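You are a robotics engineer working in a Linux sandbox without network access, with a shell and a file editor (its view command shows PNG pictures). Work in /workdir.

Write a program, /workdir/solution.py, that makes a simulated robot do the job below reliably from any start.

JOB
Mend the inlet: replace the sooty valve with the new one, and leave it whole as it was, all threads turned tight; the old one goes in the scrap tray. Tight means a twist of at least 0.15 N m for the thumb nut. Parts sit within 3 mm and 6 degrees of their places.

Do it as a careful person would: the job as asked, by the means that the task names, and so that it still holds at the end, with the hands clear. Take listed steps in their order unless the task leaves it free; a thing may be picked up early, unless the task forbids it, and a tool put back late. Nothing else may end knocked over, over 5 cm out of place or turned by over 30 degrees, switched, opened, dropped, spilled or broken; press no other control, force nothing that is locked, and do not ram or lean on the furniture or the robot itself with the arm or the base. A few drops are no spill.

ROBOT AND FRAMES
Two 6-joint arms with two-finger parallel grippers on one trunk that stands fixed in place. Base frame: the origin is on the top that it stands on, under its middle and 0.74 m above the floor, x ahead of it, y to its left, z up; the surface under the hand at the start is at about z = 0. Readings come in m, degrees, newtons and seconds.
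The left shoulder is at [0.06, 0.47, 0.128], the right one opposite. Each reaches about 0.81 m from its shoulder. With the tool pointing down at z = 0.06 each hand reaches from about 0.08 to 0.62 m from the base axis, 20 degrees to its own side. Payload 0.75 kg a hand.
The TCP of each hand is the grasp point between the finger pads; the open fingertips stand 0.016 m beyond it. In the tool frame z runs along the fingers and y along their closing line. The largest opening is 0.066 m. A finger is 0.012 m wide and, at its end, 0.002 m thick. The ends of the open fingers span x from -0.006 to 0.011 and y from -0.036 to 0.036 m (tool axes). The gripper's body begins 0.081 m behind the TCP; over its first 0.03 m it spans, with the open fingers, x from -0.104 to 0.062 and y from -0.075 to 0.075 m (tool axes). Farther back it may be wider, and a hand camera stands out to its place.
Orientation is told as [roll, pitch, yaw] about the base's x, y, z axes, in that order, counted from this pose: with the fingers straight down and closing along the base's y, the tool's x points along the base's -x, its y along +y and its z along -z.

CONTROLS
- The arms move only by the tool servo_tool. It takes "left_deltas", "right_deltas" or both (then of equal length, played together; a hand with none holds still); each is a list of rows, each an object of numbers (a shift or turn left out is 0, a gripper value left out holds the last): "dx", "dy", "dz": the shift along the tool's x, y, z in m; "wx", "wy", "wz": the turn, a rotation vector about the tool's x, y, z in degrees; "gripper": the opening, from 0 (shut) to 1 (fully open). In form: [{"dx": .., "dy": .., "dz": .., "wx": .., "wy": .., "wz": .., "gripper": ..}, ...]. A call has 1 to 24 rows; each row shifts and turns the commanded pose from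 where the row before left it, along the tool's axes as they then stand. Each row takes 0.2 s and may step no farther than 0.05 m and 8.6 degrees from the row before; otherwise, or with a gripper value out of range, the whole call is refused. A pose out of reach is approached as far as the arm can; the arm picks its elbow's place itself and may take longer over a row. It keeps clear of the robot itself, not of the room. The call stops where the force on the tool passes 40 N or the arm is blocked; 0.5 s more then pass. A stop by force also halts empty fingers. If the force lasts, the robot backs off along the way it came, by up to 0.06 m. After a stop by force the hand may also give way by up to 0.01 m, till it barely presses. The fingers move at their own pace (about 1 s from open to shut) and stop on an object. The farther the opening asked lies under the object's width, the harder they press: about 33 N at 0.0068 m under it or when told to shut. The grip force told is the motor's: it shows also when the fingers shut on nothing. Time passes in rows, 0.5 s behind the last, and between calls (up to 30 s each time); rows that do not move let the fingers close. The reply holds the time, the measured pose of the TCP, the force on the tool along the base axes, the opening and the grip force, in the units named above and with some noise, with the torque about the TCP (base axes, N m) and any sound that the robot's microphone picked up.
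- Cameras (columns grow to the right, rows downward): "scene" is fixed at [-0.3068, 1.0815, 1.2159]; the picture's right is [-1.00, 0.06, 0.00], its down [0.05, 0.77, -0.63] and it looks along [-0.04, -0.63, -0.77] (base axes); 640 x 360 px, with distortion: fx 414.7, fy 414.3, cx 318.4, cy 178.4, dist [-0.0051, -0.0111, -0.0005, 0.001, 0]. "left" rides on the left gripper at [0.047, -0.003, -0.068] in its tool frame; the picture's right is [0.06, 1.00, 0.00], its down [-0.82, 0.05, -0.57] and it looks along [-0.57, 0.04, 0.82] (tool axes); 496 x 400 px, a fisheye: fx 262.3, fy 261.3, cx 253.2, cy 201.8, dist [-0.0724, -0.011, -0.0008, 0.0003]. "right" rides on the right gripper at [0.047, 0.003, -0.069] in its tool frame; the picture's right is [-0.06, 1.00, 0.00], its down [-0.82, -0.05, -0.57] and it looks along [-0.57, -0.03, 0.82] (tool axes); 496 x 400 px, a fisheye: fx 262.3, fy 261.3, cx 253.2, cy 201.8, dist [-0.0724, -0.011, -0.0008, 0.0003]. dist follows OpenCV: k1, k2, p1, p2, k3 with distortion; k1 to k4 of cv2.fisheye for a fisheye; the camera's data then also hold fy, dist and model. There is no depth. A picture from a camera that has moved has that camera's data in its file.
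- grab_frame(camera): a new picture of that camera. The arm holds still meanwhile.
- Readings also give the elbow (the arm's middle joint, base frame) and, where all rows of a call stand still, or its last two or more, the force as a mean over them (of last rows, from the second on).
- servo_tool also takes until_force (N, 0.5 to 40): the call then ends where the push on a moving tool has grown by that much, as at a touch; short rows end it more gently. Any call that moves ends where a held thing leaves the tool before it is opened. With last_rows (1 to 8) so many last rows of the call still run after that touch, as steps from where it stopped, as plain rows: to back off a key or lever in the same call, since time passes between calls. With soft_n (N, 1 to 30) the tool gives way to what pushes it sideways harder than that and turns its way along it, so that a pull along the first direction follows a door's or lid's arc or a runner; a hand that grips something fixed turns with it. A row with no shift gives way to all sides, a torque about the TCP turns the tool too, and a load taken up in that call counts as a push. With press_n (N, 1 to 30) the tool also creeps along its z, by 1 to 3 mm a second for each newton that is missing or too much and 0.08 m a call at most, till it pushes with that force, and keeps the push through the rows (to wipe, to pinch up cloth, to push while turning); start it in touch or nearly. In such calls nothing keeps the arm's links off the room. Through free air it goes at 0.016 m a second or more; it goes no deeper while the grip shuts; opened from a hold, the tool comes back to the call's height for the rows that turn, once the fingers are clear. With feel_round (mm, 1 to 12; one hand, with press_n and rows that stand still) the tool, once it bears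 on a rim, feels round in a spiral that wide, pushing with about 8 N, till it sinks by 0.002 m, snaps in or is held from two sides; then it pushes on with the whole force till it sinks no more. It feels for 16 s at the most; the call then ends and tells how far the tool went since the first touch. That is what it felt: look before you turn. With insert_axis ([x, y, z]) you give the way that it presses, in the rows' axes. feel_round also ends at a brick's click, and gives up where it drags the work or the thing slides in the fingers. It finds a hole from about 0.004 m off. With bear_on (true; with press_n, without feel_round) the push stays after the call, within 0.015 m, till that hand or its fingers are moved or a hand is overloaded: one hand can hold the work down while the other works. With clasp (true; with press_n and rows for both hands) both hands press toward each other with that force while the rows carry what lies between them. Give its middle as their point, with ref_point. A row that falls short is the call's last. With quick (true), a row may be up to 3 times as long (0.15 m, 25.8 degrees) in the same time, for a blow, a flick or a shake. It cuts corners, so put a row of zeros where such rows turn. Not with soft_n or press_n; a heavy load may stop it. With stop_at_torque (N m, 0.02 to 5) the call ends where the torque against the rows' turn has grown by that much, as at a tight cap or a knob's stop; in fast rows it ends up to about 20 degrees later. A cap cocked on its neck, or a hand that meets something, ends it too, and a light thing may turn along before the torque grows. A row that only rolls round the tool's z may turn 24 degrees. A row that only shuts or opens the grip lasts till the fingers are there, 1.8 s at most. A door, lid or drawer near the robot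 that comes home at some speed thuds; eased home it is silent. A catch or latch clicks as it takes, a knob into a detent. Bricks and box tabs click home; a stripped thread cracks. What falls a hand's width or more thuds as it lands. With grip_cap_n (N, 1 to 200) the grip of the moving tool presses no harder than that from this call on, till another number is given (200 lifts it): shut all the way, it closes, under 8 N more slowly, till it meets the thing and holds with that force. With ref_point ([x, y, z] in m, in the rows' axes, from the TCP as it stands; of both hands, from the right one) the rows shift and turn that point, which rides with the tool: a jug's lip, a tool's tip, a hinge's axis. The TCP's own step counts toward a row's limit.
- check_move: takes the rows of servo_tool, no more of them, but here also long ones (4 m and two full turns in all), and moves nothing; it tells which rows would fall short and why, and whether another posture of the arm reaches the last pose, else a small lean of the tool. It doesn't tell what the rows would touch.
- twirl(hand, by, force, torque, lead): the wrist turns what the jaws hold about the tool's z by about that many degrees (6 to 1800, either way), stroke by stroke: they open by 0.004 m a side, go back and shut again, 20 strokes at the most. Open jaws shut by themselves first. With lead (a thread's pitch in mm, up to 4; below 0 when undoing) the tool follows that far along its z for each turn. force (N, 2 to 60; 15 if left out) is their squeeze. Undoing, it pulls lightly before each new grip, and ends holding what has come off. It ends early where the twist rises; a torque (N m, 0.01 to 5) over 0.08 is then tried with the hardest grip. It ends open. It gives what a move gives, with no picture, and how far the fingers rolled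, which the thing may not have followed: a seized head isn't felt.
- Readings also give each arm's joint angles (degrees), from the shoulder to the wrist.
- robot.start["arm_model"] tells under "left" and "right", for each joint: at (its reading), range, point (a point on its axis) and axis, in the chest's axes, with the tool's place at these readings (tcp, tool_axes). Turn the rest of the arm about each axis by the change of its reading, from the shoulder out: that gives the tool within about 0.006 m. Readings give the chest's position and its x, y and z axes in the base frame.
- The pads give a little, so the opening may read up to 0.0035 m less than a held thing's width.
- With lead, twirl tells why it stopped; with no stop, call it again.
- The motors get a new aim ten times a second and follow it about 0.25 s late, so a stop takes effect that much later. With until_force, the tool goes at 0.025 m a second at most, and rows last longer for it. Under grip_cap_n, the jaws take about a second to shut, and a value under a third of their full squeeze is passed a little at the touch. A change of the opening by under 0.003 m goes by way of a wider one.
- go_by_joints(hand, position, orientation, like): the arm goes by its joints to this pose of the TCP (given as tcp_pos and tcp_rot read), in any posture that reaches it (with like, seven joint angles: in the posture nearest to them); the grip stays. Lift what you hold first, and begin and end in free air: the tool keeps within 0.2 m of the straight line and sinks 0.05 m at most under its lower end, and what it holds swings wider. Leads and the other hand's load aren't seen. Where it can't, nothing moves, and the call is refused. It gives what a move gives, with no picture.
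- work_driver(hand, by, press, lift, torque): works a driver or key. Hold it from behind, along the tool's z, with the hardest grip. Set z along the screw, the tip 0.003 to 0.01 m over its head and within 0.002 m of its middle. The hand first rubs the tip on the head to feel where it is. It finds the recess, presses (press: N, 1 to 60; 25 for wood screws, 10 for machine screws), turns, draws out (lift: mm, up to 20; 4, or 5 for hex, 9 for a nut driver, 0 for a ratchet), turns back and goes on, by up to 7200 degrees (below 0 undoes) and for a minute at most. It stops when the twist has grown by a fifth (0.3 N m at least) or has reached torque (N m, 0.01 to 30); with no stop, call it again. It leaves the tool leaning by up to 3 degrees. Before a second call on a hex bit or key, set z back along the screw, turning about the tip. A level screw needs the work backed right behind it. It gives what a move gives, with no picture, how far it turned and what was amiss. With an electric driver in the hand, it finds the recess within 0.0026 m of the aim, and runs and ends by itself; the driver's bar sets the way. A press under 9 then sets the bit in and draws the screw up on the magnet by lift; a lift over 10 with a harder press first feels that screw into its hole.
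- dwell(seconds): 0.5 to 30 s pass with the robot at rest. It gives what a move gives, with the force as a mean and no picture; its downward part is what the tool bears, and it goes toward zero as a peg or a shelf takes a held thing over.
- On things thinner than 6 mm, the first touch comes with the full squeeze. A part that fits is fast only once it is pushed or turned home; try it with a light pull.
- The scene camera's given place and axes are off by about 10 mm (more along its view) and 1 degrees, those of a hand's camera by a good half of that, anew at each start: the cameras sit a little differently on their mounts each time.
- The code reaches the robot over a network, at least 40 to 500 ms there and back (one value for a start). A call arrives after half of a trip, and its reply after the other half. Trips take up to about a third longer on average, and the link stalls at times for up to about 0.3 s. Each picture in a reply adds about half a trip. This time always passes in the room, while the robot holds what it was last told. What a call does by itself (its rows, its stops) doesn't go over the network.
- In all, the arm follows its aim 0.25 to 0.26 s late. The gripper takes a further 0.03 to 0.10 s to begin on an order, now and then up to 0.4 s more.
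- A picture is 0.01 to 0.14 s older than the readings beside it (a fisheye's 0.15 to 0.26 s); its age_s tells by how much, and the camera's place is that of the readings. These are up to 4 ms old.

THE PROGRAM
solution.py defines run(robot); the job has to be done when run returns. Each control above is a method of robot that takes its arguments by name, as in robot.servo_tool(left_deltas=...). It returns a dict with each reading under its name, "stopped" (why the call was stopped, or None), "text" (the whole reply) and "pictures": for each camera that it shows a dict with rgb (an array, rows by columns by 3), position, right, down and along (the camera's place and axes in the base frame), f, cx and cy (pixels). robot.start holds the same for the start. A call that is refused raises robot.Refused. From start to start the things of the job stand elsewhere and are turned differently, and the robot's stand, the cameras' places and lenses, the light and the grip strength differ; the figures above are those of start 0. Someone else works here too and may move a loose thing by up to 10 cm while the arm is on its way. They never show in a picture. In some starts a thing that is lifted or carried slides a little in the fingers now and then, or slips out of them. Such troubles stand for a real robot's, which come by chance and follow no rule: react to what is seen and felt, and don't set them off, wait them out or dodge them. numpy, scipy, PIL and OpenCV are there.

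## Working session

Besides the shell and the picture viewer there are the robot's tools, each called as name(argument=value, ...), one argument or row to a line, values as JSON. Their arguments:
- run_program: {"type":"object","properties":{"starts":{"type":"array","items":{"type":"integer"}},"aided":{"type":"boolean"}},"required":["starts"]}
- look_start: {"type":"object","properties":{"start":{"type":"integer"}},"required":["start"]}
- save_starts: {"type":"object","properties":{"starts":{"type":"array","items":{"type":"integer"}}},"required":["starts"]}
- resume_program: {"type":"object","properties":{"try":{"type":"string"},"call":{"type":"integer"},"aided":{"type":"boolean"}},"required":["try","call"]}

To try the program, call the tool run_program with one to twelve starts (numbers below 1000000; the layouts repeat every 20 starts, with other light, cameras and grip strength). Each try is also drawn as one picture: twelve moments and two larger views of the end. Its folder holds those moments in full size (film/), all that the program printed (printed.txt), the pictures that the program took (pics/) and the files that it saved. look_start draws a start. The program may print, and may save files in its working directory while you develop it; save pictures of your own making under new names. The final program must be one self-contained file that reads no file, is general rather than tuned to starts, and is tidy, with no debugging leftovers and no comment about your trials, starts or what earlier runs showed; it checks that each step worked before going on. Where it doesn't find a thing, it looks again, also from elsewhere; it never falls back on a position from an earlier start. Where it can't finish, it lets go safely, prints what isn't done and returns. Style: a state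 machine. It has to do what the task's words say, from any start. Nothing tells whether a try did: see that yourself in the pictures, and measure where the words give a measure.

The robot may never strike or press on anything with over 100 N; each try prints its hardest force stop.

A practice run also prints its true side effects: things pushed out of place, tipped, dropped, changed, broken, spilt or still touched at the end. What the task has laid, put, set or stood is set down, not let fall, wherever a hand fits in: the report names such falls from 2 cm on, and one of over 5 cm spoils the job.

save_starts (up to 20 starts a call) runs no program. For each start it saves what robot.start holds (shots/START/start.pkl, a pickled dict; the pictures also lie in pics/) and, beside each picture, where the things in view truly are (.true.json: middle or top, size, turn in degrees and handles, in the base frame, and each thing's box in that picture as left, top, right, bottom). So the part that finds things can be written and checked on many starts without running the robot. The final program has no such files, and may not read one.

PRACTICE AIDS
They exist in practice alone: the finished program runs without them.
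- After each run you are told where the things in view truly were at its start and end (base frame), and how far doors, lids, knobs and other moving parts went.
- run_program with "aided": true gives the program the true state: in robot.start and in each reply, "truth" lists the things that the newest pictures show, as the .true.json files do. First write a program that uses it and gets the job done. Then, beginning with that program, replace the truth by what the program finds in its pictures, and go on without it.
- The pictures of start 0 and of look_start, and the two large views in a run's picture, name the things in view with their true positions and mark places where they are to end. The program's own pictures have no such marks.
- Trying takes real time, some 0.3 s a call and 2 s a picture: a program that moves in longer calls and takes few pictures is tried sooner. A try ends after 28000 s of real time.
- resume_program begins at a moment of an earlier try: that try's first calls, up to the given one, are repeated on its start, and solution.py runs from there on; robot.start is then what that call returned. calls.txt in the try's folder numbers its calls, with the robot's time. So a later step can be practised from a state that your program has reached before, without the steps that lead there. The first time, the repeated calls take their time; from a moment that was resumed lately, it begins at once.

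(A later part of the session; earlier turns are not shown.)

```bash
cd /workdir; cat src/80_job.py src/70_hands.py
```

```text
# ------------------------------------------------------------------ the job

class Job(Fitter):
    """The state machine: each state is a method that gives the name of the next."""

    def __init__(self, robot):
        super().__init__(robot)
        self.robot, self.surveyed, self.laid = robot, False, False
        self.tight, self.troubles, self.errands, self.looked = [], [], [], []

    def run(self, state="find_bench"):
        while state != "end":
            try:
                state = getattr(self, state)()
            except Awkward as awkward:
                self.errands.append(awkward.args)
                state = "rearrange" if len(self.errands) < 12 else "give_up"
            except (Trouble, self.robot.Refused) as trouble:
                print(f"{state}: {trouble}")
                note('TROUBLE', trouble)
                self.troubles.append(state)
                state = "give_up" if self.troubles.count(state) > 5 or len(self.troubles) > 15 else "recover"

    def find_bench(self):
        """Finds the housing roughly, in the first pictures or from farther viewpoints."""
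        pictures = self.robot.start["pictures"]
        for arm in self.arms:
            arm.measure_mount(pictures[arm.name])
        views = [(View(pictures[arm.name], arm.gains), arm.camera) for arm in self.arms]
        for x in (0.22, 0.36, None):
            score, bench = max((find_plate(*seen, (0.1, 0.5), (-0.25, 0.25), range(-30, 31, 10)) for seen in views),
                               key=lambda found: found[0])
            if score > 0.45:
                break
            if x is None:
                print("Nothing is done: the housing is not to be seen.")
                return "end"
            for arm in self.arms:
                arm.follow(arm.line(downward((x, 0.14 * arm.side, 0.34))))
            views = [(arm.picture(), arm.camera) for arm in self.arms]
        for arm in self.arms:
            arm.calibration.bench = bench
            if not arm.allows(arm.q):
                self.move(arm, arm.line(self.reachable(arm, arm.pose)))
        return "survey"

    def survey(self):
        """Each arm looks at the housing from two sides, which shows how the arm is bent."""
        for arm in self.arms[::-1]:
            self.take_turn(arm)
            self.travel(arm, self.reachable(arm, self.housing.pose @ downward((0.01, 0.06 * arm.side, 0.24))))
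            self.find_housing(arm, first=not self.surveyed)
            self.travel(arm, self.reachable(arm, self.housing.pose @ downward((0, 0.06 * arm.side, 0.2), -70 * arm.side)))
            self.look(arm)
        self.surveyed = True
        return "choose"

    def choose(self):
        """The step that the state of the parts calls for."""
        if any(part.lost for part in self.parts):
            return "search"
        if self.seated(self.old):
            if any(map(self.seated, self.nuts)):
                return "unscrew"
            return "lift_manifold" if self.seated(self.manifold) else "scrap_old"
        steps = [("scrap_old", self.laid and self.in_tray(self.old.middle)), ("fit_valve", self.seated(self.new)),
                 ("fit_manifold", self.seated(self.manifold)),
                 ("tighten", all(nut in self.tight for nut in self.nuts if self.seated(nut))),
                 ("start_nut", all(map(self.seated, self.nuts)))]
        return next((step for step, done in steps if not done), "inspect")

    def search(self):
        """Looks for a lost part from one more place: near where it was, closely at what resembles it, then all over."""
        part = next(part for part in self.parts if part.lost)
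        if part.leads is None:
            last = part.middle * (1, 1, 0)
            spots = sorted((np.array([x, y, 0]) for x in (0.07, -0.13, -0.3) for y in (-0.36, -0.18, 0, 0.18, 0.36)),
                           key=lambda spot: np.linalg.norm(spot - last))
            part.leads, self.looked = [(spot, 0.23) for spot in [last, last] + 2 * spots], []
        if not part.leads:
            print(f"search: the {part.name} is nowhere to be seen")
            return "give_up"
        spot, height = part.leads.pop(0)
        before = [T for seen, was, T in self.looked if np.linalg.norm(seen - spot) < 0.03 and was == height]
        for arm, goal in self.vantages(spot, height):
            if all(distance(goal, T)[1] > 80 for T in before):
                self.looked.append((spot, height, goal))
                self.take_turn(arm)
                self.travel(arm, goal, FULL_OPENING)
                view = self.look(arm)
                if not (self.find_on_housing(arm, view, part) or self.locate(arm, view, part, plainly=height > 0.2)):
                    known = [seen for seen, was, *_ in self.looked + part.leads if was < 0.2]
                    hints = [p for p in view.hints if sum(np.linalg.norm(p - seen) < 0.04 for seen in known) < 2]
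                    part.leads[:0] = [(p, 0.12) for p in hints[:2]]
                note('found', part.name, not part.lost, mm(six(part.place)))
                break
        return "choose"

    def rearrange(self):
        """Lays a part that cannot be taken where it is wanted in a better place first."""
        part = self.errands[-1][0]
        if self.seated(part):
            raise Trouble(f"no hand reaches the {part.name}")
        if part is self.old and self.in_tray(part.middle):
            self.laid = True
            return "choose"
        if not self.sources(part):
            self.improvise(part)
        place = self.stepping_stone(*self.errands[-1])
        if place is None:
            raise Trouble(f"no hand can get at the {part.name} as it lies")
        self.set_down(*self.fetch(part, [(0, place)], 0.02))
        return "choose"

    def unscrew(self):
        self.take_off(next(filter(self.seated, self.nuts)))
        return "choose"

    def lift_manifold(self):
        self.set_down(*self.fetch(self.manifold, self.parking(self.manifold), 0.02))
        return "choose"

    def scrap_old(self):
        places = [(0.2 * k + yaw % 180 / 60, self.tray.place @ self.old.resting(turn(Z, yaw) @ R, (0, 0), TRAY_FLOOR))
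                  for k, R in enumerate(self.old.lying) for yaw in (0, 180)]
        self.laid = False
        arm, place = self.fetch(self.old, places, 0.04)
        in_tray, aside = inverse(self.tray.place) @ place, 0.03 * self.tool_for(self.old, place)[:3, 0] * (1, 1, 0)
        if not any(self.locate(arm, self.hover(arm, shift(aside) @ place, height), self.tray) for height in (0.045, 0.1)):
            self.tray.lose()
            raise Trouble("the scrap tray is not where it was")
        self.set_down(arm, self.tray.place @ in_tray)
        self.locate(arm, self.look(arm), self.tray)
        self.laid = all(map(self.in_tray, apply(self.old.place, 0.9 * self.old.shape.corners)))
        return "choose"

    def fit_valve(self):
        self.seat_flange(self.new, VALVE_SEAT)
        return "choose"

    def fit_manifold(self):
        self.seat_flange(self.manifold, MANIFOLD_SEAT)
        return "choose"

    def start_nut(self):
        self.put_on(next(nut for nut in self.nuts if not self.seated(nut)))
        return "choose"

    def tighten(self):
        nut = next(nut for nut in self.nuts if self.seated(nut) and nut not in self.tight)
        if self.run_down(nut):
            self.tight.append(nut)
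            return "choose"
        if self.height(nut) > 0.002:
            self.take_off(nut)
        raise Trouble("a thumb nut did not come tight")

    def inspect(self):
        """Sees that the old valve still lies in the tray, and takes the hands away."""
        arm = self.arms[int(self.tray.middle[1] < self.arms[0].base[1, 3])]
        self.take_turn(arm)
        self.travel(arm, self.reachable(arm, downward((*self.tray.middle[:2], 0.2))), FULL_OPENING)
        view = self.look(arm)
        for part in (self.tray, self.old):
            if not self.locate(arm, view, part):
                part.lose()
        if self.choose() != "inspect":
            raise Trouble("the sooty valve is not seen in the tray")
        self.travel(arm, self.home(arm))
        print("Done: the new valve is in, both nuts are tight and the sooty valve lies in the scrap tray.")
        return "end"

    def recover(self):
        """Frees both hands, and looks the housing over anew."""
        self.setbacks.update(self.attempt)
        self.attempt = []
        for arm in sorted(self.arms, key=lambda arm: arm.load is not None):
            self.free_hand(arm)
            self.travel(arm, self.home(arm))
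        return "survey"

    def free_hand(self, arm):
        part = arm.load
        if part:
            arm.grip(0, 35)
            if arm.width > max(part.grasp.width / 2, 0.002):
                self.move(arm, arm.line(self.reachable(arm, raised(arm.pose, 0.03)), 0.006))
                self.hold(arm, part, part.grasp)
                self.measure_hold(arm, self.look(arm))
                return self.put_away(arm)
            part.lose()
        if distance(arm.pose, self.home(arm))[0] > 0.05:
            self.withdraw(arm, arm.width + 0.01 if arm.squeeze > 3 else arm.width)
        arm.load = None

    def give_up(self):
        """Lowers what is held till it rests, lets go and tells what is left."""
        for arm in self.arms:
            try:
                if arm.load:
                    self.touch_down(arm, arm.pose, arm.pose[2, 3])
                    self.release(arm, Table, arm.load.place)
                self.free_hand(arm)
                self.travel(arm, self.home(arm))
            except (Trouble, self.robot.Refused) as trouble:
                print(f"give_up: {trouble}")
        left = [("the sooty valve is not in the scrap tray", self.in_tray(self.old.middle) and not self.old.lost),
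                ("the new valve is not fitted", self.seated(self.new)),
                ("the manifold is not on its seat", self.seated(self.manifold)),
                ("the nuts have not both been tightened", len(self.tight) == len(self.nuts))]
        print("Not finished:", "; ".join(text for text, done in left if not done) or "the last check failed")
        return "end"


def run(robot):
    Job(robot).run()
# ------------------------------------------------------------------ handling the parts

# Where to aim in turn beside the studs, with x outward from the shoulder: the soft arm swings out a little as it sinks.
STUD_AIMS = [(-0.0007, 0), *ring(0.0009, -0.0007, n=6)[[3, 1, 5, 2, 4, 0]], *ring(0.0018, -0.0007, n=7)[[3, 6, 2, 5, 1, 4, 0]]]


class Awkward(Exception):
    """A part lies so that no hand can take it where it is wanted."""


class Hands(Planner):
    """Picking parts up, passing them on, setting them down and putting them over the studs."""

    def approach(self, part, places, lift, seating=False):
        """Plans the way of a part, looks at it closely and brings the open fingers round it."""
        for _ in range(4):
            way = self.plan(part, places, lift, seating)
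            if not way:
                raise Awkward(part, places, lift, seating)
            (arm, grasp, T), *_ = way[0]
            self.attempt = [key for hand, hold, _ in way[0] for key in ((hand, hold), (hand, part))]
            entry = inverse(part.place) @ T @ grasp.T
            self.take_turn(arm)
            self.travel(arm, self.reachable(arm, part.place @ entry @ shift(0, 0, -0.04)), grasp.opening)
            view = self.look(arm)
            if not (view.anchored if self.seated(part) else self.locate(arm, view, part)):
                if not self.seated(part):
                    part.lose()
                raise Trouble(f"the {part.name} is not where it was")
            goal = part.place @ entry
            if (np.less(distance(goal, T @ grasp.T), (0.012, 15)).all() and self.ease(arm, goal) < np.inf
                    and self.crowding(self.obstacles(arm, [part]), goal, grasp.opening, grasp.graze) < np.inf):
                self.move(arm, arm.line(self.reachable(arm, goal @ shift(0, 0, -0.022))))
                self.move(arm, arm.line(goal, 0.008))
                arm.settle(goal, 0.001)
                return way
        raise Trouble(f"the {part.name} keeps out of reach")

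    def close(self, arm, part, grasp):
        arm.grip(0, 15)
        note('close', arm.width, grasp.width)
        if not -0.004 < arm.width - grasp.width < (0.015 if grasp.skews[1:] else 0.003):
            arm.grip(grasp.opening)
            if self.seated(part):
                part.lose()
            raise Trouble(f"the fingers did not close on the {part.name} as they should")
        arm.grip(0, 35)
        self.hold(arm, part, grasp)

    def hold(self, arm, part, grasp):
        """Notes that the fingers have centred and squared a part between them."""
        held = inverse(arm.pose) @ part.place
        square = aligning(held[:3, :3] @ grasp.T[:3, 1], Y) @ pose(held[:3, :3])
        part.put(arm, arm.pose @ shift(apply(held, grasp.contact) * (1, 0, 1)) @ square @ shift(-grasp.contact))
        part.grasp, arm.load = grasp, part

    def check_hold(self, arm):
        """Looks at the held part, to see that it is still there and how it sits."""
        part, view = arm.load, self.look(arm)
        view.shows_load = self.measure_hold(arm, view)
        note('hold', arm.width, mm(six(part.offset @ part.grasp.T)))
        if abs(arm.width - part.grasp.width + 0.0005) > 0.0045:
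            raise Trouble(f"the {part.name} has slipped")
        return view

    def lift(self, arm, height):
        self.move(arm, arm.line(self.reachable(arm, raised(arm.pose, min(height, 0.03))), 0.006))
        if height > 0.03:
            self.move(arm, arm.line(self.reachable(arm, raised(arm.pose, height - 0.03))))
        self.check_hold(arm)

    def fetch(self, part, places, lift, seating=False):
        """Takes a part up in a grasp that serves one of the places; gives the arm and that place."""
        holds, place = self.approach(part, places, lift, seating)
        arm, grasp, _ = holds[0]
        clear = 0.04 if self.seated(part) else 0.025
        self.close(arm, part, grasp)
        self.lift(arm, clear)
        for taker, grasp, T in holds[1:]:
            self.pass_on(arm, taker, grasp, T)
            arm = taker
        return arm, place

    def pass_on(self, giver, taker, grasp, T):
        """Hands the held part over at the pose T."""
        part = giver.load
        self.travel(giver, self.tool_for(part, T))
        self.travel(taker, part.place @ grasp.T @ shift(0, 0, -0.045), grasp.opening)
        for back in (0.025, 0):
            fit = self.fit_part(taker, self.look(taker), part, part.place, around(grasp.contact, spread(0.005, 6)), 24)
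            if not fit.sound:
                raise Trouble(f"the {part.name} is not seen in the other hand")
            part.put(giver, fit.place)
            self.move(taker, taker.line(part.place @ grasp.T @ shift(0, 0, -back), 0.008))
        taker.settle(part.place @ grasp.T, 0.001)
        opening = part.grasp.width + 0.012
        self.close(taker, part, grasp)
        self.withdraw(giver, opening)
        self.take_turn(taker)
        self.check_hold(taker)

    def tool_for(self, part, T):
        return T @ inverse(part.offset)

    def hover(self, arm, place, height):
        """Brings the held part over its place and measures it there."""
        self.travel(arm, self.reachable(arm, self.tool_for(arm.load, raised(place, height))))
        return self.check_hold(arm)

    def touch_down(self, arm, goal, beyond):
        """Lowers the hand to goal and on, by beyond at the most, till something bears it."""
        self.move(arm, arm.line(raised(goal, 0.002), 0.006), touching=True)
        for depth in np.arange(0.001, beyond, 0.002):
            self.move(arm, arm.line(raised(goal, -depth), 0.003), touching=True)
            if (arm.pose - goal)[2, 3] + depth > 0.0025:
                return True
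        return False

    def withdraw(self, arm, opening):
        arm.grip(opening)
        arm.load = None
        arm.aim = arm.q + np.clip(arm.aim - arm.q, -FRICTION_BAND, FRICTION_BAND)
        self.move(arm, arm.line(self.reachable(arm, arm.pose @ shift(0, 0, -0.04)), 0.008))

    def release(self, arm, carrier, place):
        part = arm.load
        part.put(carrier, place)
        self.withdraw(arm, min(arm.width + 0.011, part.grasp.opening))

    def set_down(self, arm, place):
        part = arm.load
        self.hover(arm, place, 0.02)
        goal = self.tool_for(part, place)
        arm.settle(raised(goal, 0.016), 0.0015)
        self.touch_down(arm, goal, 0.02)
        note('set down', part.name, mm(gap(part.place, place)))
        self.release(arm, Table, part.place)
        if not self.locate(arm, self.look(arm), part):
            part.lose()
            raise Trouble(f"the {part.name} is not seen where it was set down")
        note('lies', part.name, mm(gap(part.place, place)))

    def look_past(self, arm, near):
        """Measures the housing from a tool pose close to near at which the held part leaves it in sight."""
        view, obstacles = self.check_hold(arm), self.obstacles(arm)
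        poses = [self.reachable(arm, shift(0.04 * i, 0.04 * j, 0) @ near) for i in range(-3, 4) for j in range(-4, 5)]
        poses = [(50 * distance(T, near)[0] - min(self.sight(arm, view, T), 12), T) for T in poses
                 if self.ease(arm, T) < np.inf and self.room(obstacles, T, arm.width, arm.load) > 0.008]
        for _, T in sorted(poses, key=least)[:3]:
            self.travel(arm, T)
            if self.look(arm).anchored:
                return

    def put_over_studs(self, arm, seat):
        """Puts the held part over the studs, in line with its seat on the housing."""
        part, tips = arm.load, STUD_TOP - seat[2, 3]
        entry = max(tips, -part.shape.corners[:, 2].min())

        def goal(height, aim=(0, 0)):
            outward = (arm.base @ turn(Z, np.degrees(arm.q[0])))[:2, :2]
            return shift(*outward @ aim, 0) @ self.tool_for(part, self.housing.pose @ raised(seat, height))

        if part is self.new:
            self.look_past(arm, goal(tips + 0.04))
        self.hover(arm, self.housing.pose @ seat, tips + 0.012)
        if part is not self.new:
            self.measure_play(arm, self.new if part is self.manifold else self.manifold)
        for aim in STUD_AIMS:
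            self.move(arm, arm.line(goal(entry + 0.004), 0.004))
            if not self.check_hold(arm).shows_load:
                raise Trouble(f"the {part.name} is not seen in the fingers")
            arm.settle(goal(entry + 0.0025, aim), 0.0005, part.offset[:3, 3], 6)
            note('over', mm(gap(part.place, self.housing.pose @ raised(seat, tips))))
            self.move(arm, arm.line(goal(tips - 0.0055, aim), 0.002), touching=True)
            if part not in self.nuts and 0.0005 < STUD_TOP - part.place[2, 3] < 0.003:
                note('again', 1000 * (part.place[2, 3] - STUD_TOP))
                self.move(arm, arm.line(goal(tips - 0.0085, aim), 0.002), touching=True)
            self.housing.unsettle(0.0005)
            felt, seen = part.place[2, 3], self.check_hold(arm).shows_load
            note('seen', mm(gap(part.place, self.housing.pose @ raised(seat, tips))), 'felt %.1f' % (1000 * (felt - STUD_TOP)))
            if seen and max(felt, part.place[2, 3]) < STUD_TOP - (0.0016 if part in self.nuts else 0.002):
                return
        raise Trouble(f"the {part.name} does not go over the studs")

    def seat_flange(self, part, seat):
        """Fetches a valve or the manifold and slides it down the studs to its seat."""
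        arm, place = self.fetch(part, [(0, self.housing.pose @ seat)], 0.035, seating=True)
        seat = part.nearest_twin(seat, inverse(self.housing.pose) @ place)
        self.put_over_studs(arm, seat)
        self.touch_down(arm, self.tool_for(part, self.housing.pose @ seat), 0.008)
        note('home', mm(gap(part.place, self.housing.pose @ seat)))
        self.housing.unsettle(0.0005)
        self.release(arm, Table, part.place)
        if not self.find_on_housing(arm, self.look(arm), part) or not self.seated(part):
            raise Trouble(f"the {part.name} is not down on its seat")

    def put_away(self, arm):
        """Sets down what a hand holds in whatever way it can."""
        part, obstacles = arm.load, self.obstacles(arm)
        places = [(cost + 0.5 * k, T @ twin) for cost, spot in self.parking(part)
                  for k, T in self.attitudes(part, spot) for twin in part.twins]
        places = [(cost + 2 * self.tool_for(part, T)[2, 2] + self.chance.random() / 2, T)
                  for cost, T in places if self.tool_for(part, T)[2, 2] < -0.35]
        places = [(cost + self.ease(arm, self.tool_for(part, T), 0.02), T) for cost, T in sorted(places, key=least)[:1500]]
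        for graze, (cost, T) in itertools.product((0, 0.004, 0.015), sorted(places, key=least)):
            if cost < np.inf and self.crowding(obstacles, self.tool_for(part, T), arm.width + 0.011, graze) < np.inf:
                return self.set_down(arm, T)
        raise Trouble(f"there is no place for the {part.name}")
```

```bash
cd /workdir; cat src/30_parts.py; cat dev/sub.py; cat dev/t21.py
```

```text
# ------------------------------------------------------------------ the parts
# The bench frame has its origin on the table under the housing as it first stands, y along the studs
# and x against the red arrow. A part's frame has its origin in the face that it is seated on.

STUD_Y = 0.038
BOARD, PLATE, TRAY = (0.12, 0.26), (0.062, 0.07), (0.054, 0.074)
BOARD_TOP, PLATE_TOP, PORT_TOP, STUD_TOP, TRAY_FLOOR = 0.012, 0.0225, 0.104, 0.127, 0.004
VALVE_THICK, MANIFOLD_THICK = 0.007, 0.006
FLANGE = rounded(0.023, 0.050, 0.014)
NUT_HEIGHT, NUT_HEAD, THREAD, PITCH = 0.036, 0.012, 0.0065, 0.001
PIPE_HEIGHT, PIPE_RADIUS, PIPE_BEND = 0.024, 0.013, 0.018
ALONG_Y, ALONG_X = turn(X, -90), turn(Y, 90)

HOUSING = Shape(
    [prism(rounded(*PLATE, 0.002), BOARD_TOP + 0.002, PLATE_TOP, "blue"),
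     prism(rounded(0.019, 0.048, 0.012), 0.05, PORT_TOP),
     block((-0.024, 0.024), (-0.03, 0.03), (PLATE_TOP, 0.05)),
     prism(ring(0.031, n=12), -0.042, 0.042, at=shift(0, 0, 0.053) @ ALONG_Y),
     prism(ring(0.008, n=8), -0.07, 0.07, at=shift(0, 0, 0.053) @ ALONG_Y)]
    + [prism(ring(0.003, 0, y, 8), PORT_TOP, STUD_TOP) for y in (-STUD_Y, STUD_Y)],
    [Mark(np.array([(-0.060, 0), (-0.042, -0.016), (-0.042, 0.016)]), PLATE_TOP, "red", "blue")])


def stud_holes(z, colour):
    return [Mark(ring(0.0035, 0, y), z, None, colour) for y in (-STUD_Y, STUD_Y)]


def valve_shape(colour, marks=()):
    cage = [(s * w, y, z) for s in (-1, 1) for y in (-0.016, 0.016) for w, z in ((0.013, 0), (0.002, -0.026))]
    return Shape([prism(FLANGE, 0, VALVE_THICK, colour), Lump(cage)], marks)


def tray_shape():
    rim = rounded(*TRAY, 0.008)
    walls = [rim[side * rim[:, k] > TRAY[k] - 0.0035] for k in (0, 1) for side in (-1, 1)]
    return Shape([prism(0.96 * rim, 0.001, TRAY_FLOOR, "yellow")] + [prism(wall, 0, 0.028, "yellow") for wall in walls])


NEW_VALVE = valve_shape("red", [Mark(rounded(0.0106, 0.0136, 0.002), VALVE_THICK, None, "red"), *stud_holes(VALVE_THICK, "red")])
SOOTY_VALVE, SCRAP_TRAY = valve_shape("soot"), tray_shape()
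MANIFOLD = Shape(
    [prism(FLANGE, 0, MANIFOLD_THICK, "grey"),
     Lump(np.vstack([apply(shift(-PIPE_BEND, 0, MANIFOLD_THICK) @ turn(Y, -a), np.c_[ring(PIPE_RADIUS, PIPE_BEND, n=20), np.zeros(20)])
                     for a in range(0, 91, 15)]), "grey"),
     prism(ring(PIPE_RADIUS), -0.030, -PIPE_BEND, "grey", shift(0, 0, PIPE_HEIGHT) @ ALONG_X),
     prism(ring(0.0145), -0.052, -0.030, "dark", shift(0, 0, PIPE_HEIGHT) @ ALONG_X)],
    stud_holes(MANIFOLD_THICK, "grey"))
NUT = Shape([prism(ring(0.0108), NUT_HEIGHT - NUT_HEAD, NUT_HEIGHT, "brass"),
             prism(ring(0.006), 0, NUT_HEIGHT - NUT_HEAD, "brass")],
            [Mark(ring(0.0032), NUT_HEIGHT, None, "brass")])

VALVE_SEAT = shift(0, 0, PORT_TOP)
MANIFOLD_SEAT = raised(VALVE_SEAT, VALVE_THICK)
NUT_SEATS = [shift(0, y, MANIFOLD_THICK) @ MANIFOLD_SEAT for y in (STUD_Y, -STUD_Y)]

TABLE_EDGE, WALL = -0.4, -0.645
GROUND = Shape([block((-0.6, 0.6), (-0.8, 0.8), (-0.1, 0)), prism(rounded(*BOARD, 0.002), 0, BOARD_TOP)])
POSTS = Shape([block((x - 0.015, x + 0.015), (y - 0.004, y + 0.004), (0, 0.042), "wood")
               for x in (-0.055, 0.055) for y in (0.149, 0.201)])
# The hands keep out of the places of the leaflet, the manual, the mug and the wall.
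LEAFLET = Shape([Lump([(x, y, z) for y in (-0.32, 0.32) for x, z in ((0.146, 0), (0.275, 0.27), (0.4, 0.27), (0.4, 0))])])
SURROUNDINGS = Shape([block((0.13, 0.4), (-0.49, -0.31), (0, 0.02)), block((0.22, 0.4), (WALL, -0.49), (0, 0.11)),
                      block((-0.8, 0.8), (-0.8, WALL), (0, 0.8))])
# In the base frame: the mast and the feet of the arms.
STAND = Shape([prism(ring(0.048, n=10), 0, 0.08), prism(ring(0.035, n=10), 0, 0.8)]
              + [lump for y in (-0.47, 0.47) for lump in (prism(ring(0.112, 0.06, y, 10), 0, 0.03), prism(ring(0.08, 0.06, y, 10), 0, 0.17),
                                                         block((-0.15, 0.06), (y - 0.06, y + 0.06), (0, 0.08)))])

# The finger on the tool's +y side, with y counted from half the opening.
FINGER_LINES = [((0.00905, -0.00063, 0.01425), (0.0007, -0.00075, 0.01399), (0, -1, 1), 6),
                ((-0.0011, -0.00049, 0.01297), (-0.02366, 0.00581, -0.04888), (-1, -1, 0), 20),
                ((0.00936, 0.00164, 0.01302), (0.0183, 0.02157, -0.03223), (1, 1, 0.5), 20)]
FINGER = Shape([Lump([(x, y, 0.015) for x in (0.0003, 0.0092) for y in (-0.0006, 0.0012)]
                     + [(x, y, -0.05) for x in (-0.0245, 0.022) for y in (0.006, 0.029)]),
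                prism(ring(0.014, n=10), 0.007, 0.03, at=shift(0.017, 0, -0.053) @ ALONG_Y),
                block((-0.03, 0.022), (0.007, 0.035), (-0.081, -0.05))])
# Hand and wrist behind the fingers, with a margin.
HAND = Shape([block((-0.109, 0.067), (-0.08, 0.08), (-0.14, -0.076)),
              block((0.025, 0.07), (-0.025, 0.025), (-0.08, -0.058)),
              prism(ring(0.06, n=8), -0.25, -0.14)])
HAND_SKIN, FINGER_SKIN = HAND.skin(0.014), np.vstack([FINGER.skin(0.006), FINGER.lumps[0].corners])


def finger_poses(width):
    return [pose(np.diag([1.0, side, 1.0]), (0, side * width / 2, 0)) for side in (1, -1)]


def hand_shapes(tool, width):
    return [(HAND, tool)] + [(FINGER, tool @ F) for F in finger_poses(width)]


class Grasp:
    """A way to hold a part: the point of the pads given by pad lies on contact.

    Only a firm grasp takes the part off its seat or puts it there.
    The hand may come at the part askew by one of the angles in skews, since the closing fingers square it.
    In a tight spot the fingertips may graze what is next to the part.
    """

    def __init__(self, contact, approach, closing, pad, width, opening, cost, firm=False, skews=(0,), graze=0.0):
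        R = np.array([np.cross(closing, approach), closing, approach]).T
        self.contact, self.T = np.asarray(contact), pose(R, np.asarray(contact) - R @ pad)
        self.width, self.opening, self.cost, self.firm, self.graze = width, opening, cost, firm, graze
        self.skews = [(abs(skew) / 25, shift(contact) @ turn(Y, skew) @ shift(-self.contact)) for skew in skews]


def turned(direction, axis, degrees):
    return turn(axis, degrees)[:3, :3] @ direction


def flange_grasps(thick, leans):
    """Grasps across the width of a flange near its ends, and pinches of its corners."""
    grasps = []
    for end, side in itertools.product((1, -1), repeat=2):
        grasps += [Grasp((0, 0.028 * end, thick / 2), turned(-Z, X, -lean * end), side * X, (0.004, 0, 0.008), 0.046, 0.06, 1.5)
                   for lean in leans]
        grasps += [Grasp((0.014 * edge, 0.031 * end, thick / 2), turned(-edge * X, Z, lean * end * edge), side * Z,
                         (0.004, 0, 0.008), thick, 0.034, 1.0 + abs(lean - 20) / 50, skews=(0, -20, 20, -38, 38))
                   for edge in (1, -1) for lean in (-20, 0, 20, 40, 60)]
    return grasps


# A valve whose longer end points into the camera hides the studs, so that such a grasp is not firm.
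VALVE_GRASPS = flange_grasps(VALVE_THICK, (45, 90, 135, 160)) + [
    Grasp((0, y, VALVE_THICK / 2), turned(-Z, X, lean), side * X, (0.004, 0, 0.008), 0.046, 0.06, abs(lean) / 20 + abs(y) * 60,
          firm=max(y * side, lean * side) >= 0)
    for y in (0, -0.012, 0.012) for lean in (0, -12, 12, -22, 22, -32, 32) for side in (1, -1)] + [
    Grasp((0, 0, -0.011), turned(Z, Y, lean), side * Y, (0.004, 0, 0.009), 0.032, 0.046, 2.5)
    for lean in (0, -30, 30, -55, 55) for side in (1, -1)]
MANIFOLD_GRASPS = flange_grasps(MANIFOLD_THICK, (45, 90, 135, 180)) + [
    Grasp((-0.012, 0, PIPE_HEIGHT - 0.002), turned(-Z, Y, lean), side * Y, (0.003, 0, 0.004), 0.026, 0.042, abs(lean) / 10, abs(lean) < 20)
    for lean in (0, -15, 15, -30, 30) for side in (1, -1)] + [
    Grasp((-0.041, 0, PIPE_HEIGHT), turned(turned(X, Y, lean), X, roll), turned(side * Y, X, roll), (0.004, 0, 0.007), 0.029, 0.043, 2.5)
    for lean in (0, 35, 70) for roll in range(0, 360, 45) for side in (1, -1)]
NUT_GRASPS = [
    Grasp((0, 0, z), turned(turned(-Z, Y, lean), Z, yaw), turned(side * Y, Z, yaw), pad, width, width + 0.011, cost, not lean)
    for z, pad, width, leans, cost in [(0.03, (0, 0, 0.001), 0.022, [0], 0),
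                                       (0.03, (0.004, 0, 0.008), 0.022, [38, 50, 78, 105], 1.0),
                                       (0.008, (0.004, 0, 0.012), 0.012, [78, 105, 130, 170], 1.5)]
    for lean in leans for yaw in range(0, 360, 30) for side in ((1, -1) if lean else (1,))] + [
    Grasp((0, 0, NUT_HEIGHT / 2), turned(X, Z, yaw), side * Z, (0.004, 0, 0.0135), NUT_HEIGHT, 0.046, 3)
    for yaw in range(0, 360, 15) for side in (1, -1)]


class Table:
    pose = np.eye(4)


class Part:
    """A loose part, carried by the table, the housing or an arm.

    lying lists the directions of the part that may point down when it lies about.
    Its twins are the poses that are just as good; its flips are those that look much the same.
    """

    def __init__(self, name, shape, colour, grasps, symmetry, lying, doubt=spread(0.004, 5), flips=()):
        self.name, self.shape, self.colour, self.grasps = name, shape, colour, grasps
        self.coloured = [lump for lump in shape.lumps if lump.colour == colour]
        self.flips = [shift(shape.lumps[0].middle) @ turn(axis, 180) @ shift(-shape.lumps[0].middle) for axis in flips]
        self.lying = [aligning(np.asarray(down, float), -Z) for down in lying]
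        self.twins = [turn(Z, 360 * k / symmetry) for k in range(symmetry)]
        self.skin = shape.skin(0.006)
        self.doubt = around(self.skin.mean(0), doubt)
        self.carrier, self.offset, self.grasp, self.lost, self.leads = Table, np.eye(4), None, True, None

    @property
    def place(self):
        return self.carrier.pose @ self.offset

    @property
    def middle(self):
        return apply(self.place, self.skin.mean(0))

    def put(self, carrier, place):
        self.carrier, self.offset, self.lost, self.leads = carrier, nudge(six(inverse(carrier.pose) @ place)), False, None

    def lose(self):
        self.put(Table, self.place)
        self.lost = True

    def nearest_twin(self, place, like):
        return min((place @ twin for twin in self.twins), key=lambda T: distance(T, like)[1])

    def resting(self, R, p, height):
        """The pose turned by R in which the part rests at p on ground of that height."""
        corners = apply(R, self.shape.corners)
        middle = (corners.min(0) + corners.max(0)) / 2
        return shift(*(np.asarray(p)[:2] - middle[:2]), height - corners[:, 2].min()) @ R
def sub(f,*pairs):
    s=open(f).read()
    for a,b in zip(pairs[::2],pairs[1::2]):
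        assert a in s,(f,a)
        s=s.replace(a,b)
    open(f,'w').write(s)
def cut(f,a,b,new):
    s=open(f).read(); i=s.index(a); j=s.index(b,i) if b else len(s)
    open(f,'w').write(s[:i]+new+s[j:])
"""replay the search pictures: python3 dev/t21.py RUN.. """
from off import *
import copy,re
def upgrade(job):
    fresh=Job.__new__(Job)
    class R: start=pickle.load(open('/workdir/shots/0/start.pkl','rb'))
    Job.__init__(fresh,R)
    for p,q in zip(job.parts,fresh.parts):
        for k,v in vars(q).items():
            if not hasattr(p,k) or k in('doubt','lying','flips'): setattr(p,k,v)
    for k,v in vars(fresh).items():
        if not hasattr(job,k): setattr(job,k,v)
    return job
TN={'thumb nut':'thumb nut','manifold':'inlet manifold','new valve':'new valve','sooty valve':'sooty valve','scrap tray':'scrap tray'}
def cases(run,state='search'):
    d='/workdir/runs/'+run; L=runlog(run); C={c[0]:c for c in L['calls']}
    h=next(np.array(t['centre'])*(1,1,0) for c in L['calls'] for t in c[3].get('truth',[]) if t['name']=='inlet housing')
    for f in sorted(glob.glob(d+'/state_*.pkl')):
        n=int(f[-7:-4])
        if '%d == %s'%(n,state) not in L['notes']: continue
        job,name=load(f)
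        if name!=state: continue
        k=min((k for k in L['pics'] if k>n),default=None)
        if k is None: continue
        yield n,k,upgrade(job),L,C,h
def at(job,L,C,k):
    for a in job.arms: a.hear(next(C[j][3] for j in range(k,0,-1) if 'left_tcp_rot' in C[j][3]))
    arm=job.arms[C[k][2]['camera']=='right']; v=View(L['pics'][k],arm.gains); v.id=(k,arm.name); v.q=arm.q
    return arm,v
def centre(p): c=p.shape.corners; return apply(p.place,(c.min(0)+c.max(0))/2)
if __name__=='__main__':
  for run in sys.argv[1:]:
    out=[]
    for n,k,job,L,C,h in cases(run):
        part=next(p for p in job.parts if p.lost); arm,v=at(job,L,C,k); job.look(arm,v)
        tr=[(np.array(t['centre'])-h,t['tilt']) for t in C[k][3]['truth'] if t['name']==TN[part.name] and 'centre' in t]
        if part in job.nuts: tr=[t for t in tr if all(np.linalg.norm(t[0]-centre(o))>.02 for o in job.nuts if o is not part)]
        t0=time.process_time(); v.hints=[]
        ok=job.find_on_housing(arm,v,part) or job.locate(arm,v,part,plainly=arm.pose[2,3]>.2)
        hs=''.join('+' if tr and np.linalg.norm(p-tr[0][0])<.03 else '-' for p in v.hints)
        if ok: e=np.linalg.norm(centre(part)-tr[0][0])*1000 if tr else 999; r='%s%.0f/%.0f'%('' if e<12 else 'WRONG',e,angle(part.place[:3,2],Z)-(tr[0][1] if tr else 0))
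        else: r=('miss' if tr else '.')+hs
        out.append('%d%s%s:%s'%(k,part.name[:2],'c' if arm.pose[2,3]<.2 else '',r))
        for x in LOG.values(): x.clear()
    print(run,' '.join(out),flush=True)
```

```bash
cd /workdir; grep -n "but=" src/*.py dev/hooks.py; cat dev/hooks.py | head -80; grep -n -i "TROUBLE\|== " runs/031_start327/notes.txt | tail -30 | cut -c1-150; cat src/50_arm.py | sed -n 100,295p
```

```text
src/60_bench.py:34:    def placed(self, but=()):
src/60_bench.py:56:    def look(self, arm, view=None, but=None):
src/60_bench.py:212:        fit = self.fit_part(arm, self.look(arm, but=part), part, part.place, spread((0.0012, 0.0012, 0.0005), (0.2, 0.2, 1)), 8)
src/60_bench.py:240:    def obstacles(self, arm, but=(), hands=True):
dev/hooks.py:68:def look(s, arm, view=None, but=None):
import pickle, traceback, time, base64, zlib
np.set_printoptions(linewidth=200, suppress=True, precision=4)
LOG = dict(calls=[], learn=[], fits=[], notes=[], moves=[])
STATE = None
def mm(x): return np.r_[x[:3]*1e3, np.degrees(x[3:])].round(1) + 0
def note(*a):
    LOG['notes'].append('%d ' % Spy.n + ' '.join(' '.join(str(x) for x in a).split()).replace('[ ', '[').replace(' ]', ']'))
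class Spy:
    n = 0
    def __init__(s, robot): s.r = robot; s.start = robot.start; s.Refused = robot.Refused
    def __getattr__(s, name):
        f = getattr(s.r, name)
        def call(**k):
            Spy.n += 1
            o = f(**k)
            c = {a: b for a, b in o.items() if a != 'pictures'}
            if 'pictures' in o: c['pictures'] = {h: {a: b for a, b in p.items() if a != 'rgb'} for h, p in o['pictures'].items()}
            LOG['calls'].append((Spy.n, name, k, c))
            return o
        return call
_pic = Arm.picture
def picture(s):
    v = _pic(s); v.id = (Spy.n, s.name); v.q = s.q.copy(); v.width = s.width; return v
Arm.picture = picture
_learn = Belief.learn
def learn(s, function, fit, floor):
    pred = function(s.x)
    _learn(s, function, fit, floor)
    LOG['learn'].append(dict(n=Spy.n, what=function.__name__, id=getattr(fit.view, 'id', None), q=getattr(fit.view, 'q', None), T=fit.T, info=fit.info, pull=fit.pull, pred=pred, post=function(s.x), x=s.x.copy(), good=fit.good, sought=fit.sought))
Belief.learn = learn
_fit = Fit.__init__
def fit_init(s, view, lines, prior, *a, **k):
    _fit(s, view, lines, prior, *a, **k); s.view = view
    LOG['fits'].append(dict(id=getattr(view, 'id', None), prior=prior, T=s.T, good=s.good, sought=s.sought, score=s.score, px=view.pixels(apply(s.T, s.points)).astype(np.float32), misses=s.misses.astype(np.float32),
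                            all=np.vstack([np.zeros((0, 2))]+[view.pixels(apply(s.T, l[0])) for l in lines(inverse(s.T)[:3, 3])]).astype(np.float32)))
Fit.__init__ = fit_init
_follow = Arm.follow
def follow(s, path, *a, **k):
    q0, t0 = s.q.copy(), s.pose
    r = _follow(s, path, *a, **k)
    LOG['moves'].append(dict(n=Spy.n, arm=s.name, q0=q0, goal=path[-1], q=s.q.copy(), miss=gap(s.pose, s.tool(path[-1])), way=gap(s.tool(path[-1]), t0), stopped=s.stopped, k=k))
    return r
Arm.follow = follow
def _wrap(name):
    f = getattr(Job, name)
    def g(s):
        note('==', name)
        robot = s.robot
        for a in s.arms + [s]: a.robot = None
        open('state_%03d.pkl' % Spy.n, 'wb').write(dumps((name, Spy.n, s)))
        for a in s.arms + [s]: a.robot = robot
        return f(s)
    setattr(Job, name, g)
import io
class _P(pickle.Pickler):
    def persistent_id(s, o):
        return _NAMES.get(id(o))
class _U(pickle.Unpickler):
    def persistent_load(s, n): return eval(n)
_NAMES = {id(v): k for k, v in list(globals().items()) if isinstance(v, Shape) or (isinstance(v, type) and v.__module__ == Job.__module__) or k.endswith('_GRASPS')}
for _k in [k for k in _NAMES.values() if k.endswith('_GRASPS')]:
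    for _i, _g in enumerate(globals()[_k]): _NAMES[id(_g)] = '%s[%d]' % (_k, _i)
def dumps(o):
    b = io.BytesIO(); _P(b).dump(o); return b.getvalue()
def loads(b): return _U(io.BytesIO(b)).load()
for _n in [n for n, f in vars(Job).items() if callable(f) and f.__code__.co_argcount == 1 and not n.startswith('_') and n != 'choose']: _wrap(_n)
_look = Bench.look
def look(s, arm, view=None, but=None):
    t0, h0, n = arm.pose, s.housing.pose, len(LOG['fits']); v = _look(s, arm, view, but)
    note('look', arm.name[0], ' '.join('%d/%d' % (f['good'], f['sought']) for f in LOG['fits'][n:]), 'corr', mm(gap(arm.pose, t0)), 'slid', mm(gap(s.housing.pose, h0))[[0, 1, 5]], 'at', (1000 * arm.pose[:3, 3]).round().astype(int)); return v
Bench.look = look
_fp = Bench.fit_part
def fit_part(s, arm, view, part, T, *a, **k):
    f = _fp(s, arm, view, part, T, *a, **k)
    LOG['fits'][-1].update(part=part.name, gains=arm.gains, sound=f.sound, pipe=((abs(f.misses) < 1) & (f.points[:, 2] > .012)).sum())
    if f.sound or not (a[2:] or part.lost): note('  fit', part.name, '%d/%d' % (f.good, f.sought), 'moved', mm(gap(f.place, T)), 'tilt %.0f' % angle(f.place[:3, 2], Z))
    return f
Bench.fit_part = fit_part
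_detour = Bench.detour
def detour(s, arm, goal, clear):
2:0 == survey
7:10 == search
13:13 == search
18:16 == search
25:18 == unscrew
58:75 == unscrew
92:135 == lift_manifold
106:157 == scrap_old
137:180 == fit_valve
177:230 == fit_manifold
192:245 TROUBLE dropped the manifold
193:245 == recover
194:250 == survey
197:252 TROUBLE the housing is not seen
198:252 == recover
199:256 == survey
202:258 TROUBLE the housing is not seen
203:258 == recover
204:262 == survey
207:264 TROUBLE the housing is not seen
208:264 == recover
209:268 == survey
212:270 TROUBLE the housing is not seen
213:270 == recover
214:274 == survey
217:276 TROUBLE the housing is not seen
218:276 == recover
219:280 == survey
222:282 TROUBLE the housing is not seen
223:282 == give_up

    def at(self, x):
        return nudge(np.insert(x[self.slide], 2, np.zeros(3)))

    @property
    def pose(self):
        return self.at(self.belief.x)

    def unsettle(self, metres):
        self.belief.loosen(self.slide, [metres, metres, 9 * metres])


class Calibration:
    """Where hand and camera truly are on the bench for given joint readings.

    Its states: the bench's pose, the joints' offsets, their give under the arm's weight, the camera's seat.
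    """

    def __init__(self, belief, linkage, side):
        self.belief, self.linkage, self.bench = belief, linkage, np.eye(4)
        axes = np.array([[0.0595 * side, 0.998, 0], [-0.817, 0.049 * side, -0.5745], [-0.5742, 0.034 * side, 0.818]])
        self.mount = pose(Rotation.from_matrix(axes.T).as_matrix(), (0.047, -0.003 * side, -0.069))
        self.stand = belief.add(np.r_[0.02, 0.02, 0.003, np.radians([0.2, 0.2, 4])])
        self.offsets = belief.add(np.radians([0.7, 0.7, 0.7, 1, 1, 1]))
        self.give = belief.add(np.radians([0, 0.15, 0.3, 1.5, 1.5, 0]))
        self.askew = belief.add(np.r_[0.003, 0.003, 0.006, np.radians([0.4, 0.4, 0.4])])

    def bent(self, q, x):
        return x[self.offsets] + x[self.give] * self.linkage.weights(q)

    def base(self, x):
        """The robot's base frame on the bench."""
        return inverse(self.bench @ nudge(x[self.stand]))

    def tool(self, q, x):
        return self.base(x) @ self.linkage.tool(q + self.bent(q, x))

    def seat(self, x):
        """The camera's pose in the tool frame."""
        return self.mount @ nudge(x[self.askew])

    def camera(self, q, x):
        return self.tool(q, x) @ self.seat(x)

    def joints(self, T, x):
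        """The readings at which the tool truly has the pose T."""
        q = true = self.linkage.joints(inverse(self.base(x)) @ T)
        for _ in range(2):
            q = true - self.bent(q, x)
        return q

    def loosen(self, travel):
        """What the model leaves out grows with the way that the joints have gone."""
        self.belief.loosen(self.offsets, np.sqrt(np.minimum(abs(travel), 1.0)) * np.radians(0.3))


class Arm:
    """One arm, moved to true poses on the bench.

    Friction holds each joint within a band round its aim, so the aim leads the joint by half that band.
    """

    def __init__(self, robot, name, belief):
        self.robot, self.name, self.side, self.belief = robot, name, 1 if name == "left" else -1, belief
        self.linkage = Linkage(np.add(robot.start["arm_model"][name]["point"][1], robot.start["chest position"]))
        self.calibration = Calibration(belief, self.linkage, self.side)
        self.gains, self.load = 1.0, None
        self.q = self.readings(robot.start)
        self.hear(robot.start)
        self.aim = self.q.copy()

    def readings(self, reply):
        R = Rotation.from_euler("xyz", reply[self.name + "_tcp_rot"], degrees=True).as_matrix() @ DOWN
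        return self.linkage.joints(pose(R, reply[self.name + "_tcp_pos"]))

    def hear(self, reply):
        before, self.q = self.q, self.readings(reply)
        self.calibration.loosen(self.q - before)
        self.width, self.squeeze = reply[self.name + "_grip_width"], reply[self.name + "_grasp_force"]
        self.stopped, self.twist = reply["stopped"], reply[self.name + "_moment"][2]
        return reply

    @property
    def pose(self):
        return self.tool(self.q)

    @property
    def camera(self):
        return self.calibration.camera(self.q, self.belief.x)

    @property
    def base(self):
        return self.calibration.base(self.belief.x)

    def tool(self, q):
        return self.calibration.tool(q, self.belief.x)

    def joints(self, T):
        return self.calibration.joints(T, self.belief.x)

    def rough_joints(self, T):
        """The same for planning, without the arm's give."""
        return self.linkage.joints(inverse(self.base) @ T) - self.belief.x[self.calibration.offsets]

    def allows(self, q, margin=0.0):
        """Whether a posture keeps the joints within their ranges, by a margin in degrees, and the arm off wall and mast."""
        return ((np.minimum(q - JOINT_LOW, JOINT_HIGH - q) > np.radians(margin)).all()
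                and min(apply(self.base, self.linkage.elbow(q))[1] - WALL, self.linkage.off_mast(q)) > 0.078 + 0.004 * margin)

    def servo(self, rows, **options):
        for i in range(0, len(rows), 24):
            self.hear(self.robot.servo_tool(**{self.name + "_deltas": rows[i:i + 24]}, **options))
            if self.stopped:
                self.aim = self.q
                return False
        return True

    def rows_to(self, aim):
        rows, before = [], self.linkage.tool(self.aim)
        for T in between(before, self.linkage.tool(aim), 0.048, 8.3):
            x, before = six(inverse(before) @ T), T
            rows.append(dict(zip(("dx", "dy", "dz", "wx", "wy", "wz"), np.r_[x[:3], np.degrees(x[3:])].tolist())))
        self.aim = aim
        return rows

    def follow(self, path, touching=False, opening=None):
        """Takes the joints along a path of readings; False if the arm was stopped."""
        start, at, rows, lead = self.q, self.q, [], np.zeros(6)
        for q in path:
            going = abs(q - at) > np.radians(0.04)
            lead, at = np.where(going, np.sign(q - at), lead), np.where(going, q, at)
            rows += self.rows_to(at + lead * FRICTION_BAND)
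        rows += [{}] + self.rows_to(at)
        if opening is not None:
            rows[0]["gripper"] = min(opening / FULL_OPENING, 1.0)
        if not self.servo(rows):
            return False
        if not touching:
            trust = 0.8 if abs(at - start).max() > np.radians(8) else 0.45
            self.aim = self.aim + trust * abs(lead) * (self.q - self.aim)
        return True

    def line(self, goal, step=0.02, start=None):
        """Readings along the straight way to goal, slower toward its end."""
        start = self.pose if start is None else start
        way = between(start, goal, step, 250 * step)
        way[-1:] = between(([start] + way)[-2], goal, step / 2.5, 100 * step)
        return [self.joints(T) for T in way]

    def swing(self, first, last):
        """Readings along the way that the joints go evenly, slower toward both ends."""
        n = int(max(distance(self.linkage.tool(first), self.linkage.tool(last))[0] / 0.025, np.degrees(abs(last - first).max()) / 5)) + 2
        return [first + (last - first) * (1 - np.cos(np.pi * k / n)) / 2 for k in range(1, n + 1)]

    def settle(self, goal, within=0.0008, point=np.zeros(3), tries=4):
        """Creeps up on goal until a point of the tool lies over its place."""
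        for _ in range(tries):
            miss = apply(self.pose, point) - apply(goal, point)
            if np.linalg.norm(miss * (1, 1, 0.5)) < within and distance(self.pose, goal)[1] < 0.7:
                return
            self.follow(self.line(goal, 0.01))

    def roll(self, to, step=22, **options):
        """Turns the last joint alone to an angle in degrees."""
        by = to - np.degrees(self.aim[5])
        n = int(np.ceil(abs(by) / step))
        self.aim = np.r_[self.aim[:5], np.radians(to)]
        return self.servo([{"wz": by / n} for _ in range(n)] + [{}, {}], **options)

    def grip(self, opening, force=200):
        return self.servo([{"gripper": min(opening / FULL_OPENING, 1.0)}, {}, {}], grip_cap_n=force)

    def picture(self):
        return View(self.robot.grab_frame(camera=self.name)["pictures"][self.name], self.gains)

    def balance(self, picture):
        """Sets the white balance by the black of the fingers."""
        view, back = View(picture), inverse(self.calibration.seat(self.belief.x))
        mask = sum(silhouette(view, FINGER.lumps[:1], back @ F) for F in finger_poses(self.width))
        black = view.rgb[(cv2.erode(mask, np.ones((9, 9))) > 0) & view.covers(view.grid())]
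        black = black[black.sum(1) < 1.5 * np.median(black.sum(1))].mean(0)
        self.gains = black.mean() / black

    def measure_mount(self, picture):
        """Finds the camera's seat from the fingers that it sees."""
        def fingers(x):
            return inverse(self.calibration.seat(x))

        self.balance(picture)
        prior, doubt = fingers(self.belief.x), self.belief.doubt(fingers) * 4
        fit = max((Fit(View(picture, self.gains), finger_lines(self.width), prior, doubt, 30, shift(0, 0, z) @ prior)
                   for z in (0, -0.006, 0.006, -0.012, 0.012)), key=lambda fit: fit.score)
        if fit.good >= 50:
            self.belief.learn(fingers, fit, spread(0.0002, 0.1))
            self.balance(picture)
        return fit.good >= 50
```

```bash
cd /workdir; grep -v "  fit" runs/031_start330/notes.txt | sed -n 20,75p | cut -c1-170
```

```text
16 fit new valve 58/59 moved [0.9 -1.1 -2.9 23. 14. -0.6] tilt 53
16 fit new valve 39/40 moved [-9.4 10.6 16.3 -15.8 -11.6 -0.4] tilt 160
16 fit new valve 39/40 moved [-0.2 0.2 0.1 -0.9 -1. 0.1] tilt 130
16 found new valve True [16. 153.1 30.4 -25.8 -44.4 -56.]
16 == unscrew
16 plan thumb nut left g10 [-0. 38. 117.] to [-210. 200. 0.] cpu 0.7
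18 look l 203/223 corr [1.2 -1. 0.6 -0.3 -0.2 0.1] slid [0. 0. 0.] at [2 37 187]
25 look l 172/256 corr [0. 0.1 -0.4 0. 0. 0.] slid [0. 0. 0.] at [0 38 146]
25 fit thumb nut 82/104 moved [0.4 -0.2 0.7 0. 0. 0.] tilt 0
25 gauge 0.7
27 grip 0.0203 [-0.2 0.1 0.8] 0.04
32 grip 0.0203 [-0.5 0.4 2.] 0.01
37 grip 0.0203 [0.1 0.2 2.3] -0.01
41 look l 176/247 corr [-0.1 0. -0.2 0. 0. 0.1] slid [0.2 0. 0.] at [0 38 153]
41 fit thumb nut 88/99 moved [0.3 -0.1 0.3 -0.1 -0.1 0.] tilt 0
41 gauge 3.5
42 grip 0.0203 [-0.1 0.2 1.9] 0.04
46 grip 0.0203 [0.4 0.1 1.6] 0.04
50 grip 0.0203 [-0.3 0.5 0.3] 0.01
54 look l 176/245 corr [0. 0. 0. 0. 0. 0.1] slid [0.1 -0.1 0.] at [0 37 154]
54 fit thumb nut 89/100 moved [0.3 -0.1 0.1 -0.1 -0.1 0.] tilt 0
54 gauge 6.1
55 grip 0.0203 [0.3 -0.1 -0.2] -0.02
61 grip 0.0203 [0.8 -0.3 -0.3] -0.02
63 pull [-0.3 0.6 5.2] 0.0203 0.01
65 look l 140/159 corr [-0.1 0.1 0.2 0. 0. -0.1] slid [-0.5 0.2 0.1] at [-1 38 175]
65 fit thumb nut 69/91 moved [-0.2 0.2 -0.9 -0.9 0.3 0.4] tilt 1
65 fit thumb nut 73/93 moved [-0.2 0.1 -0.7 -0.8 0.3 0.5] tilt 1
65 hold 0.0203 [-1.3 0. 0.5 -0.4 0.8 -0.5]
68 look l 16/21 corr [0. 0. 0. 0. 0. 0.] slid [0. 0. 0.] at [-209 200 52]
68 fit thumb nut 76/91 moved [-1.2 1.7 -3. 1.4 1.2 0.3] tilt 1
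68 hold 0.0203 [-0.1 -0.1 3.4 0. 2.6 -0.7]
72 set down thumb nut [1.4 -2.3 1.5 -0.8 -0.3 -0.1]
75 look l 27/32 corr [-0.9 -0.1 -0.8 0.2 0. -0.6] slid [-0.1 0. -0.4] at [-212 203 73]
75 fit thumb nut 66/67 moved [-1.8 1.9 -1.1 1.7 0.3 -0.5] tilt 1
75 lies thumb nut [-0.3 -0.4 0.2 0.8 0. -0.7]
75 == unscrew
75 plan thumb nut right g2 [-1. -38. 117.] to [-165. -120. 0.] cpu 0.5
78 look r 185/225 corr [3.8 -1.3 -1.3 0. 0. -0.5] slid [0. -0.1 0.2] at [4 -41 181]
83 look r 202/247 corr [0.3 -0.1 0.3 0. 0. -0.1] slid [-0.1 0. 0.] at [0 -38 145]
83 fit thumb nut 66/97 moved [0. 0.2 0. 0.3 0. 0.] tilt 0
83 gauge -0.0
87 grip 0.0203 [-0.1 -0.7 1.] 0.0
91 grip 0.0203 [0.1 -0.4 0.3] 0.0
95 grip 0.0192 [0.2 -0.6 -0.4] 0.03
99 look r 202/247 corr [0.1 0. -0.1 0. 0. 0.] slid [-0.1 -0.1 0.] at [-1 -38 148]
99 fit thumb nut 62/97 moved [0.1 0.2 0.1 0.2 -0.1 0.] tilt 0
99 gauge 2.6
100 grip 0.0187 [0.1 -0.1 -2.2] 0.05
105 grip 0.0203 [0. -0.1 1.6] 0.03
111 grip 0.019 [0.4 -0.3 -0.9] 0.01
115 look r 200/238 corr [0. 0. 0.1 0. 0. 0.] slid [0. 0. 0.] at [-1 -38 155]
115 fit thumb nut 59/93 moved [0.2 0.1 -0.2 0.3 -0.2 0.] tilt 0
115 gauge 4.9
116 grip 0.0203 [0. 0.3 1.8] 0.02
121 grip 0.019 [0.2 0.6 -0.6] -0.01
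```

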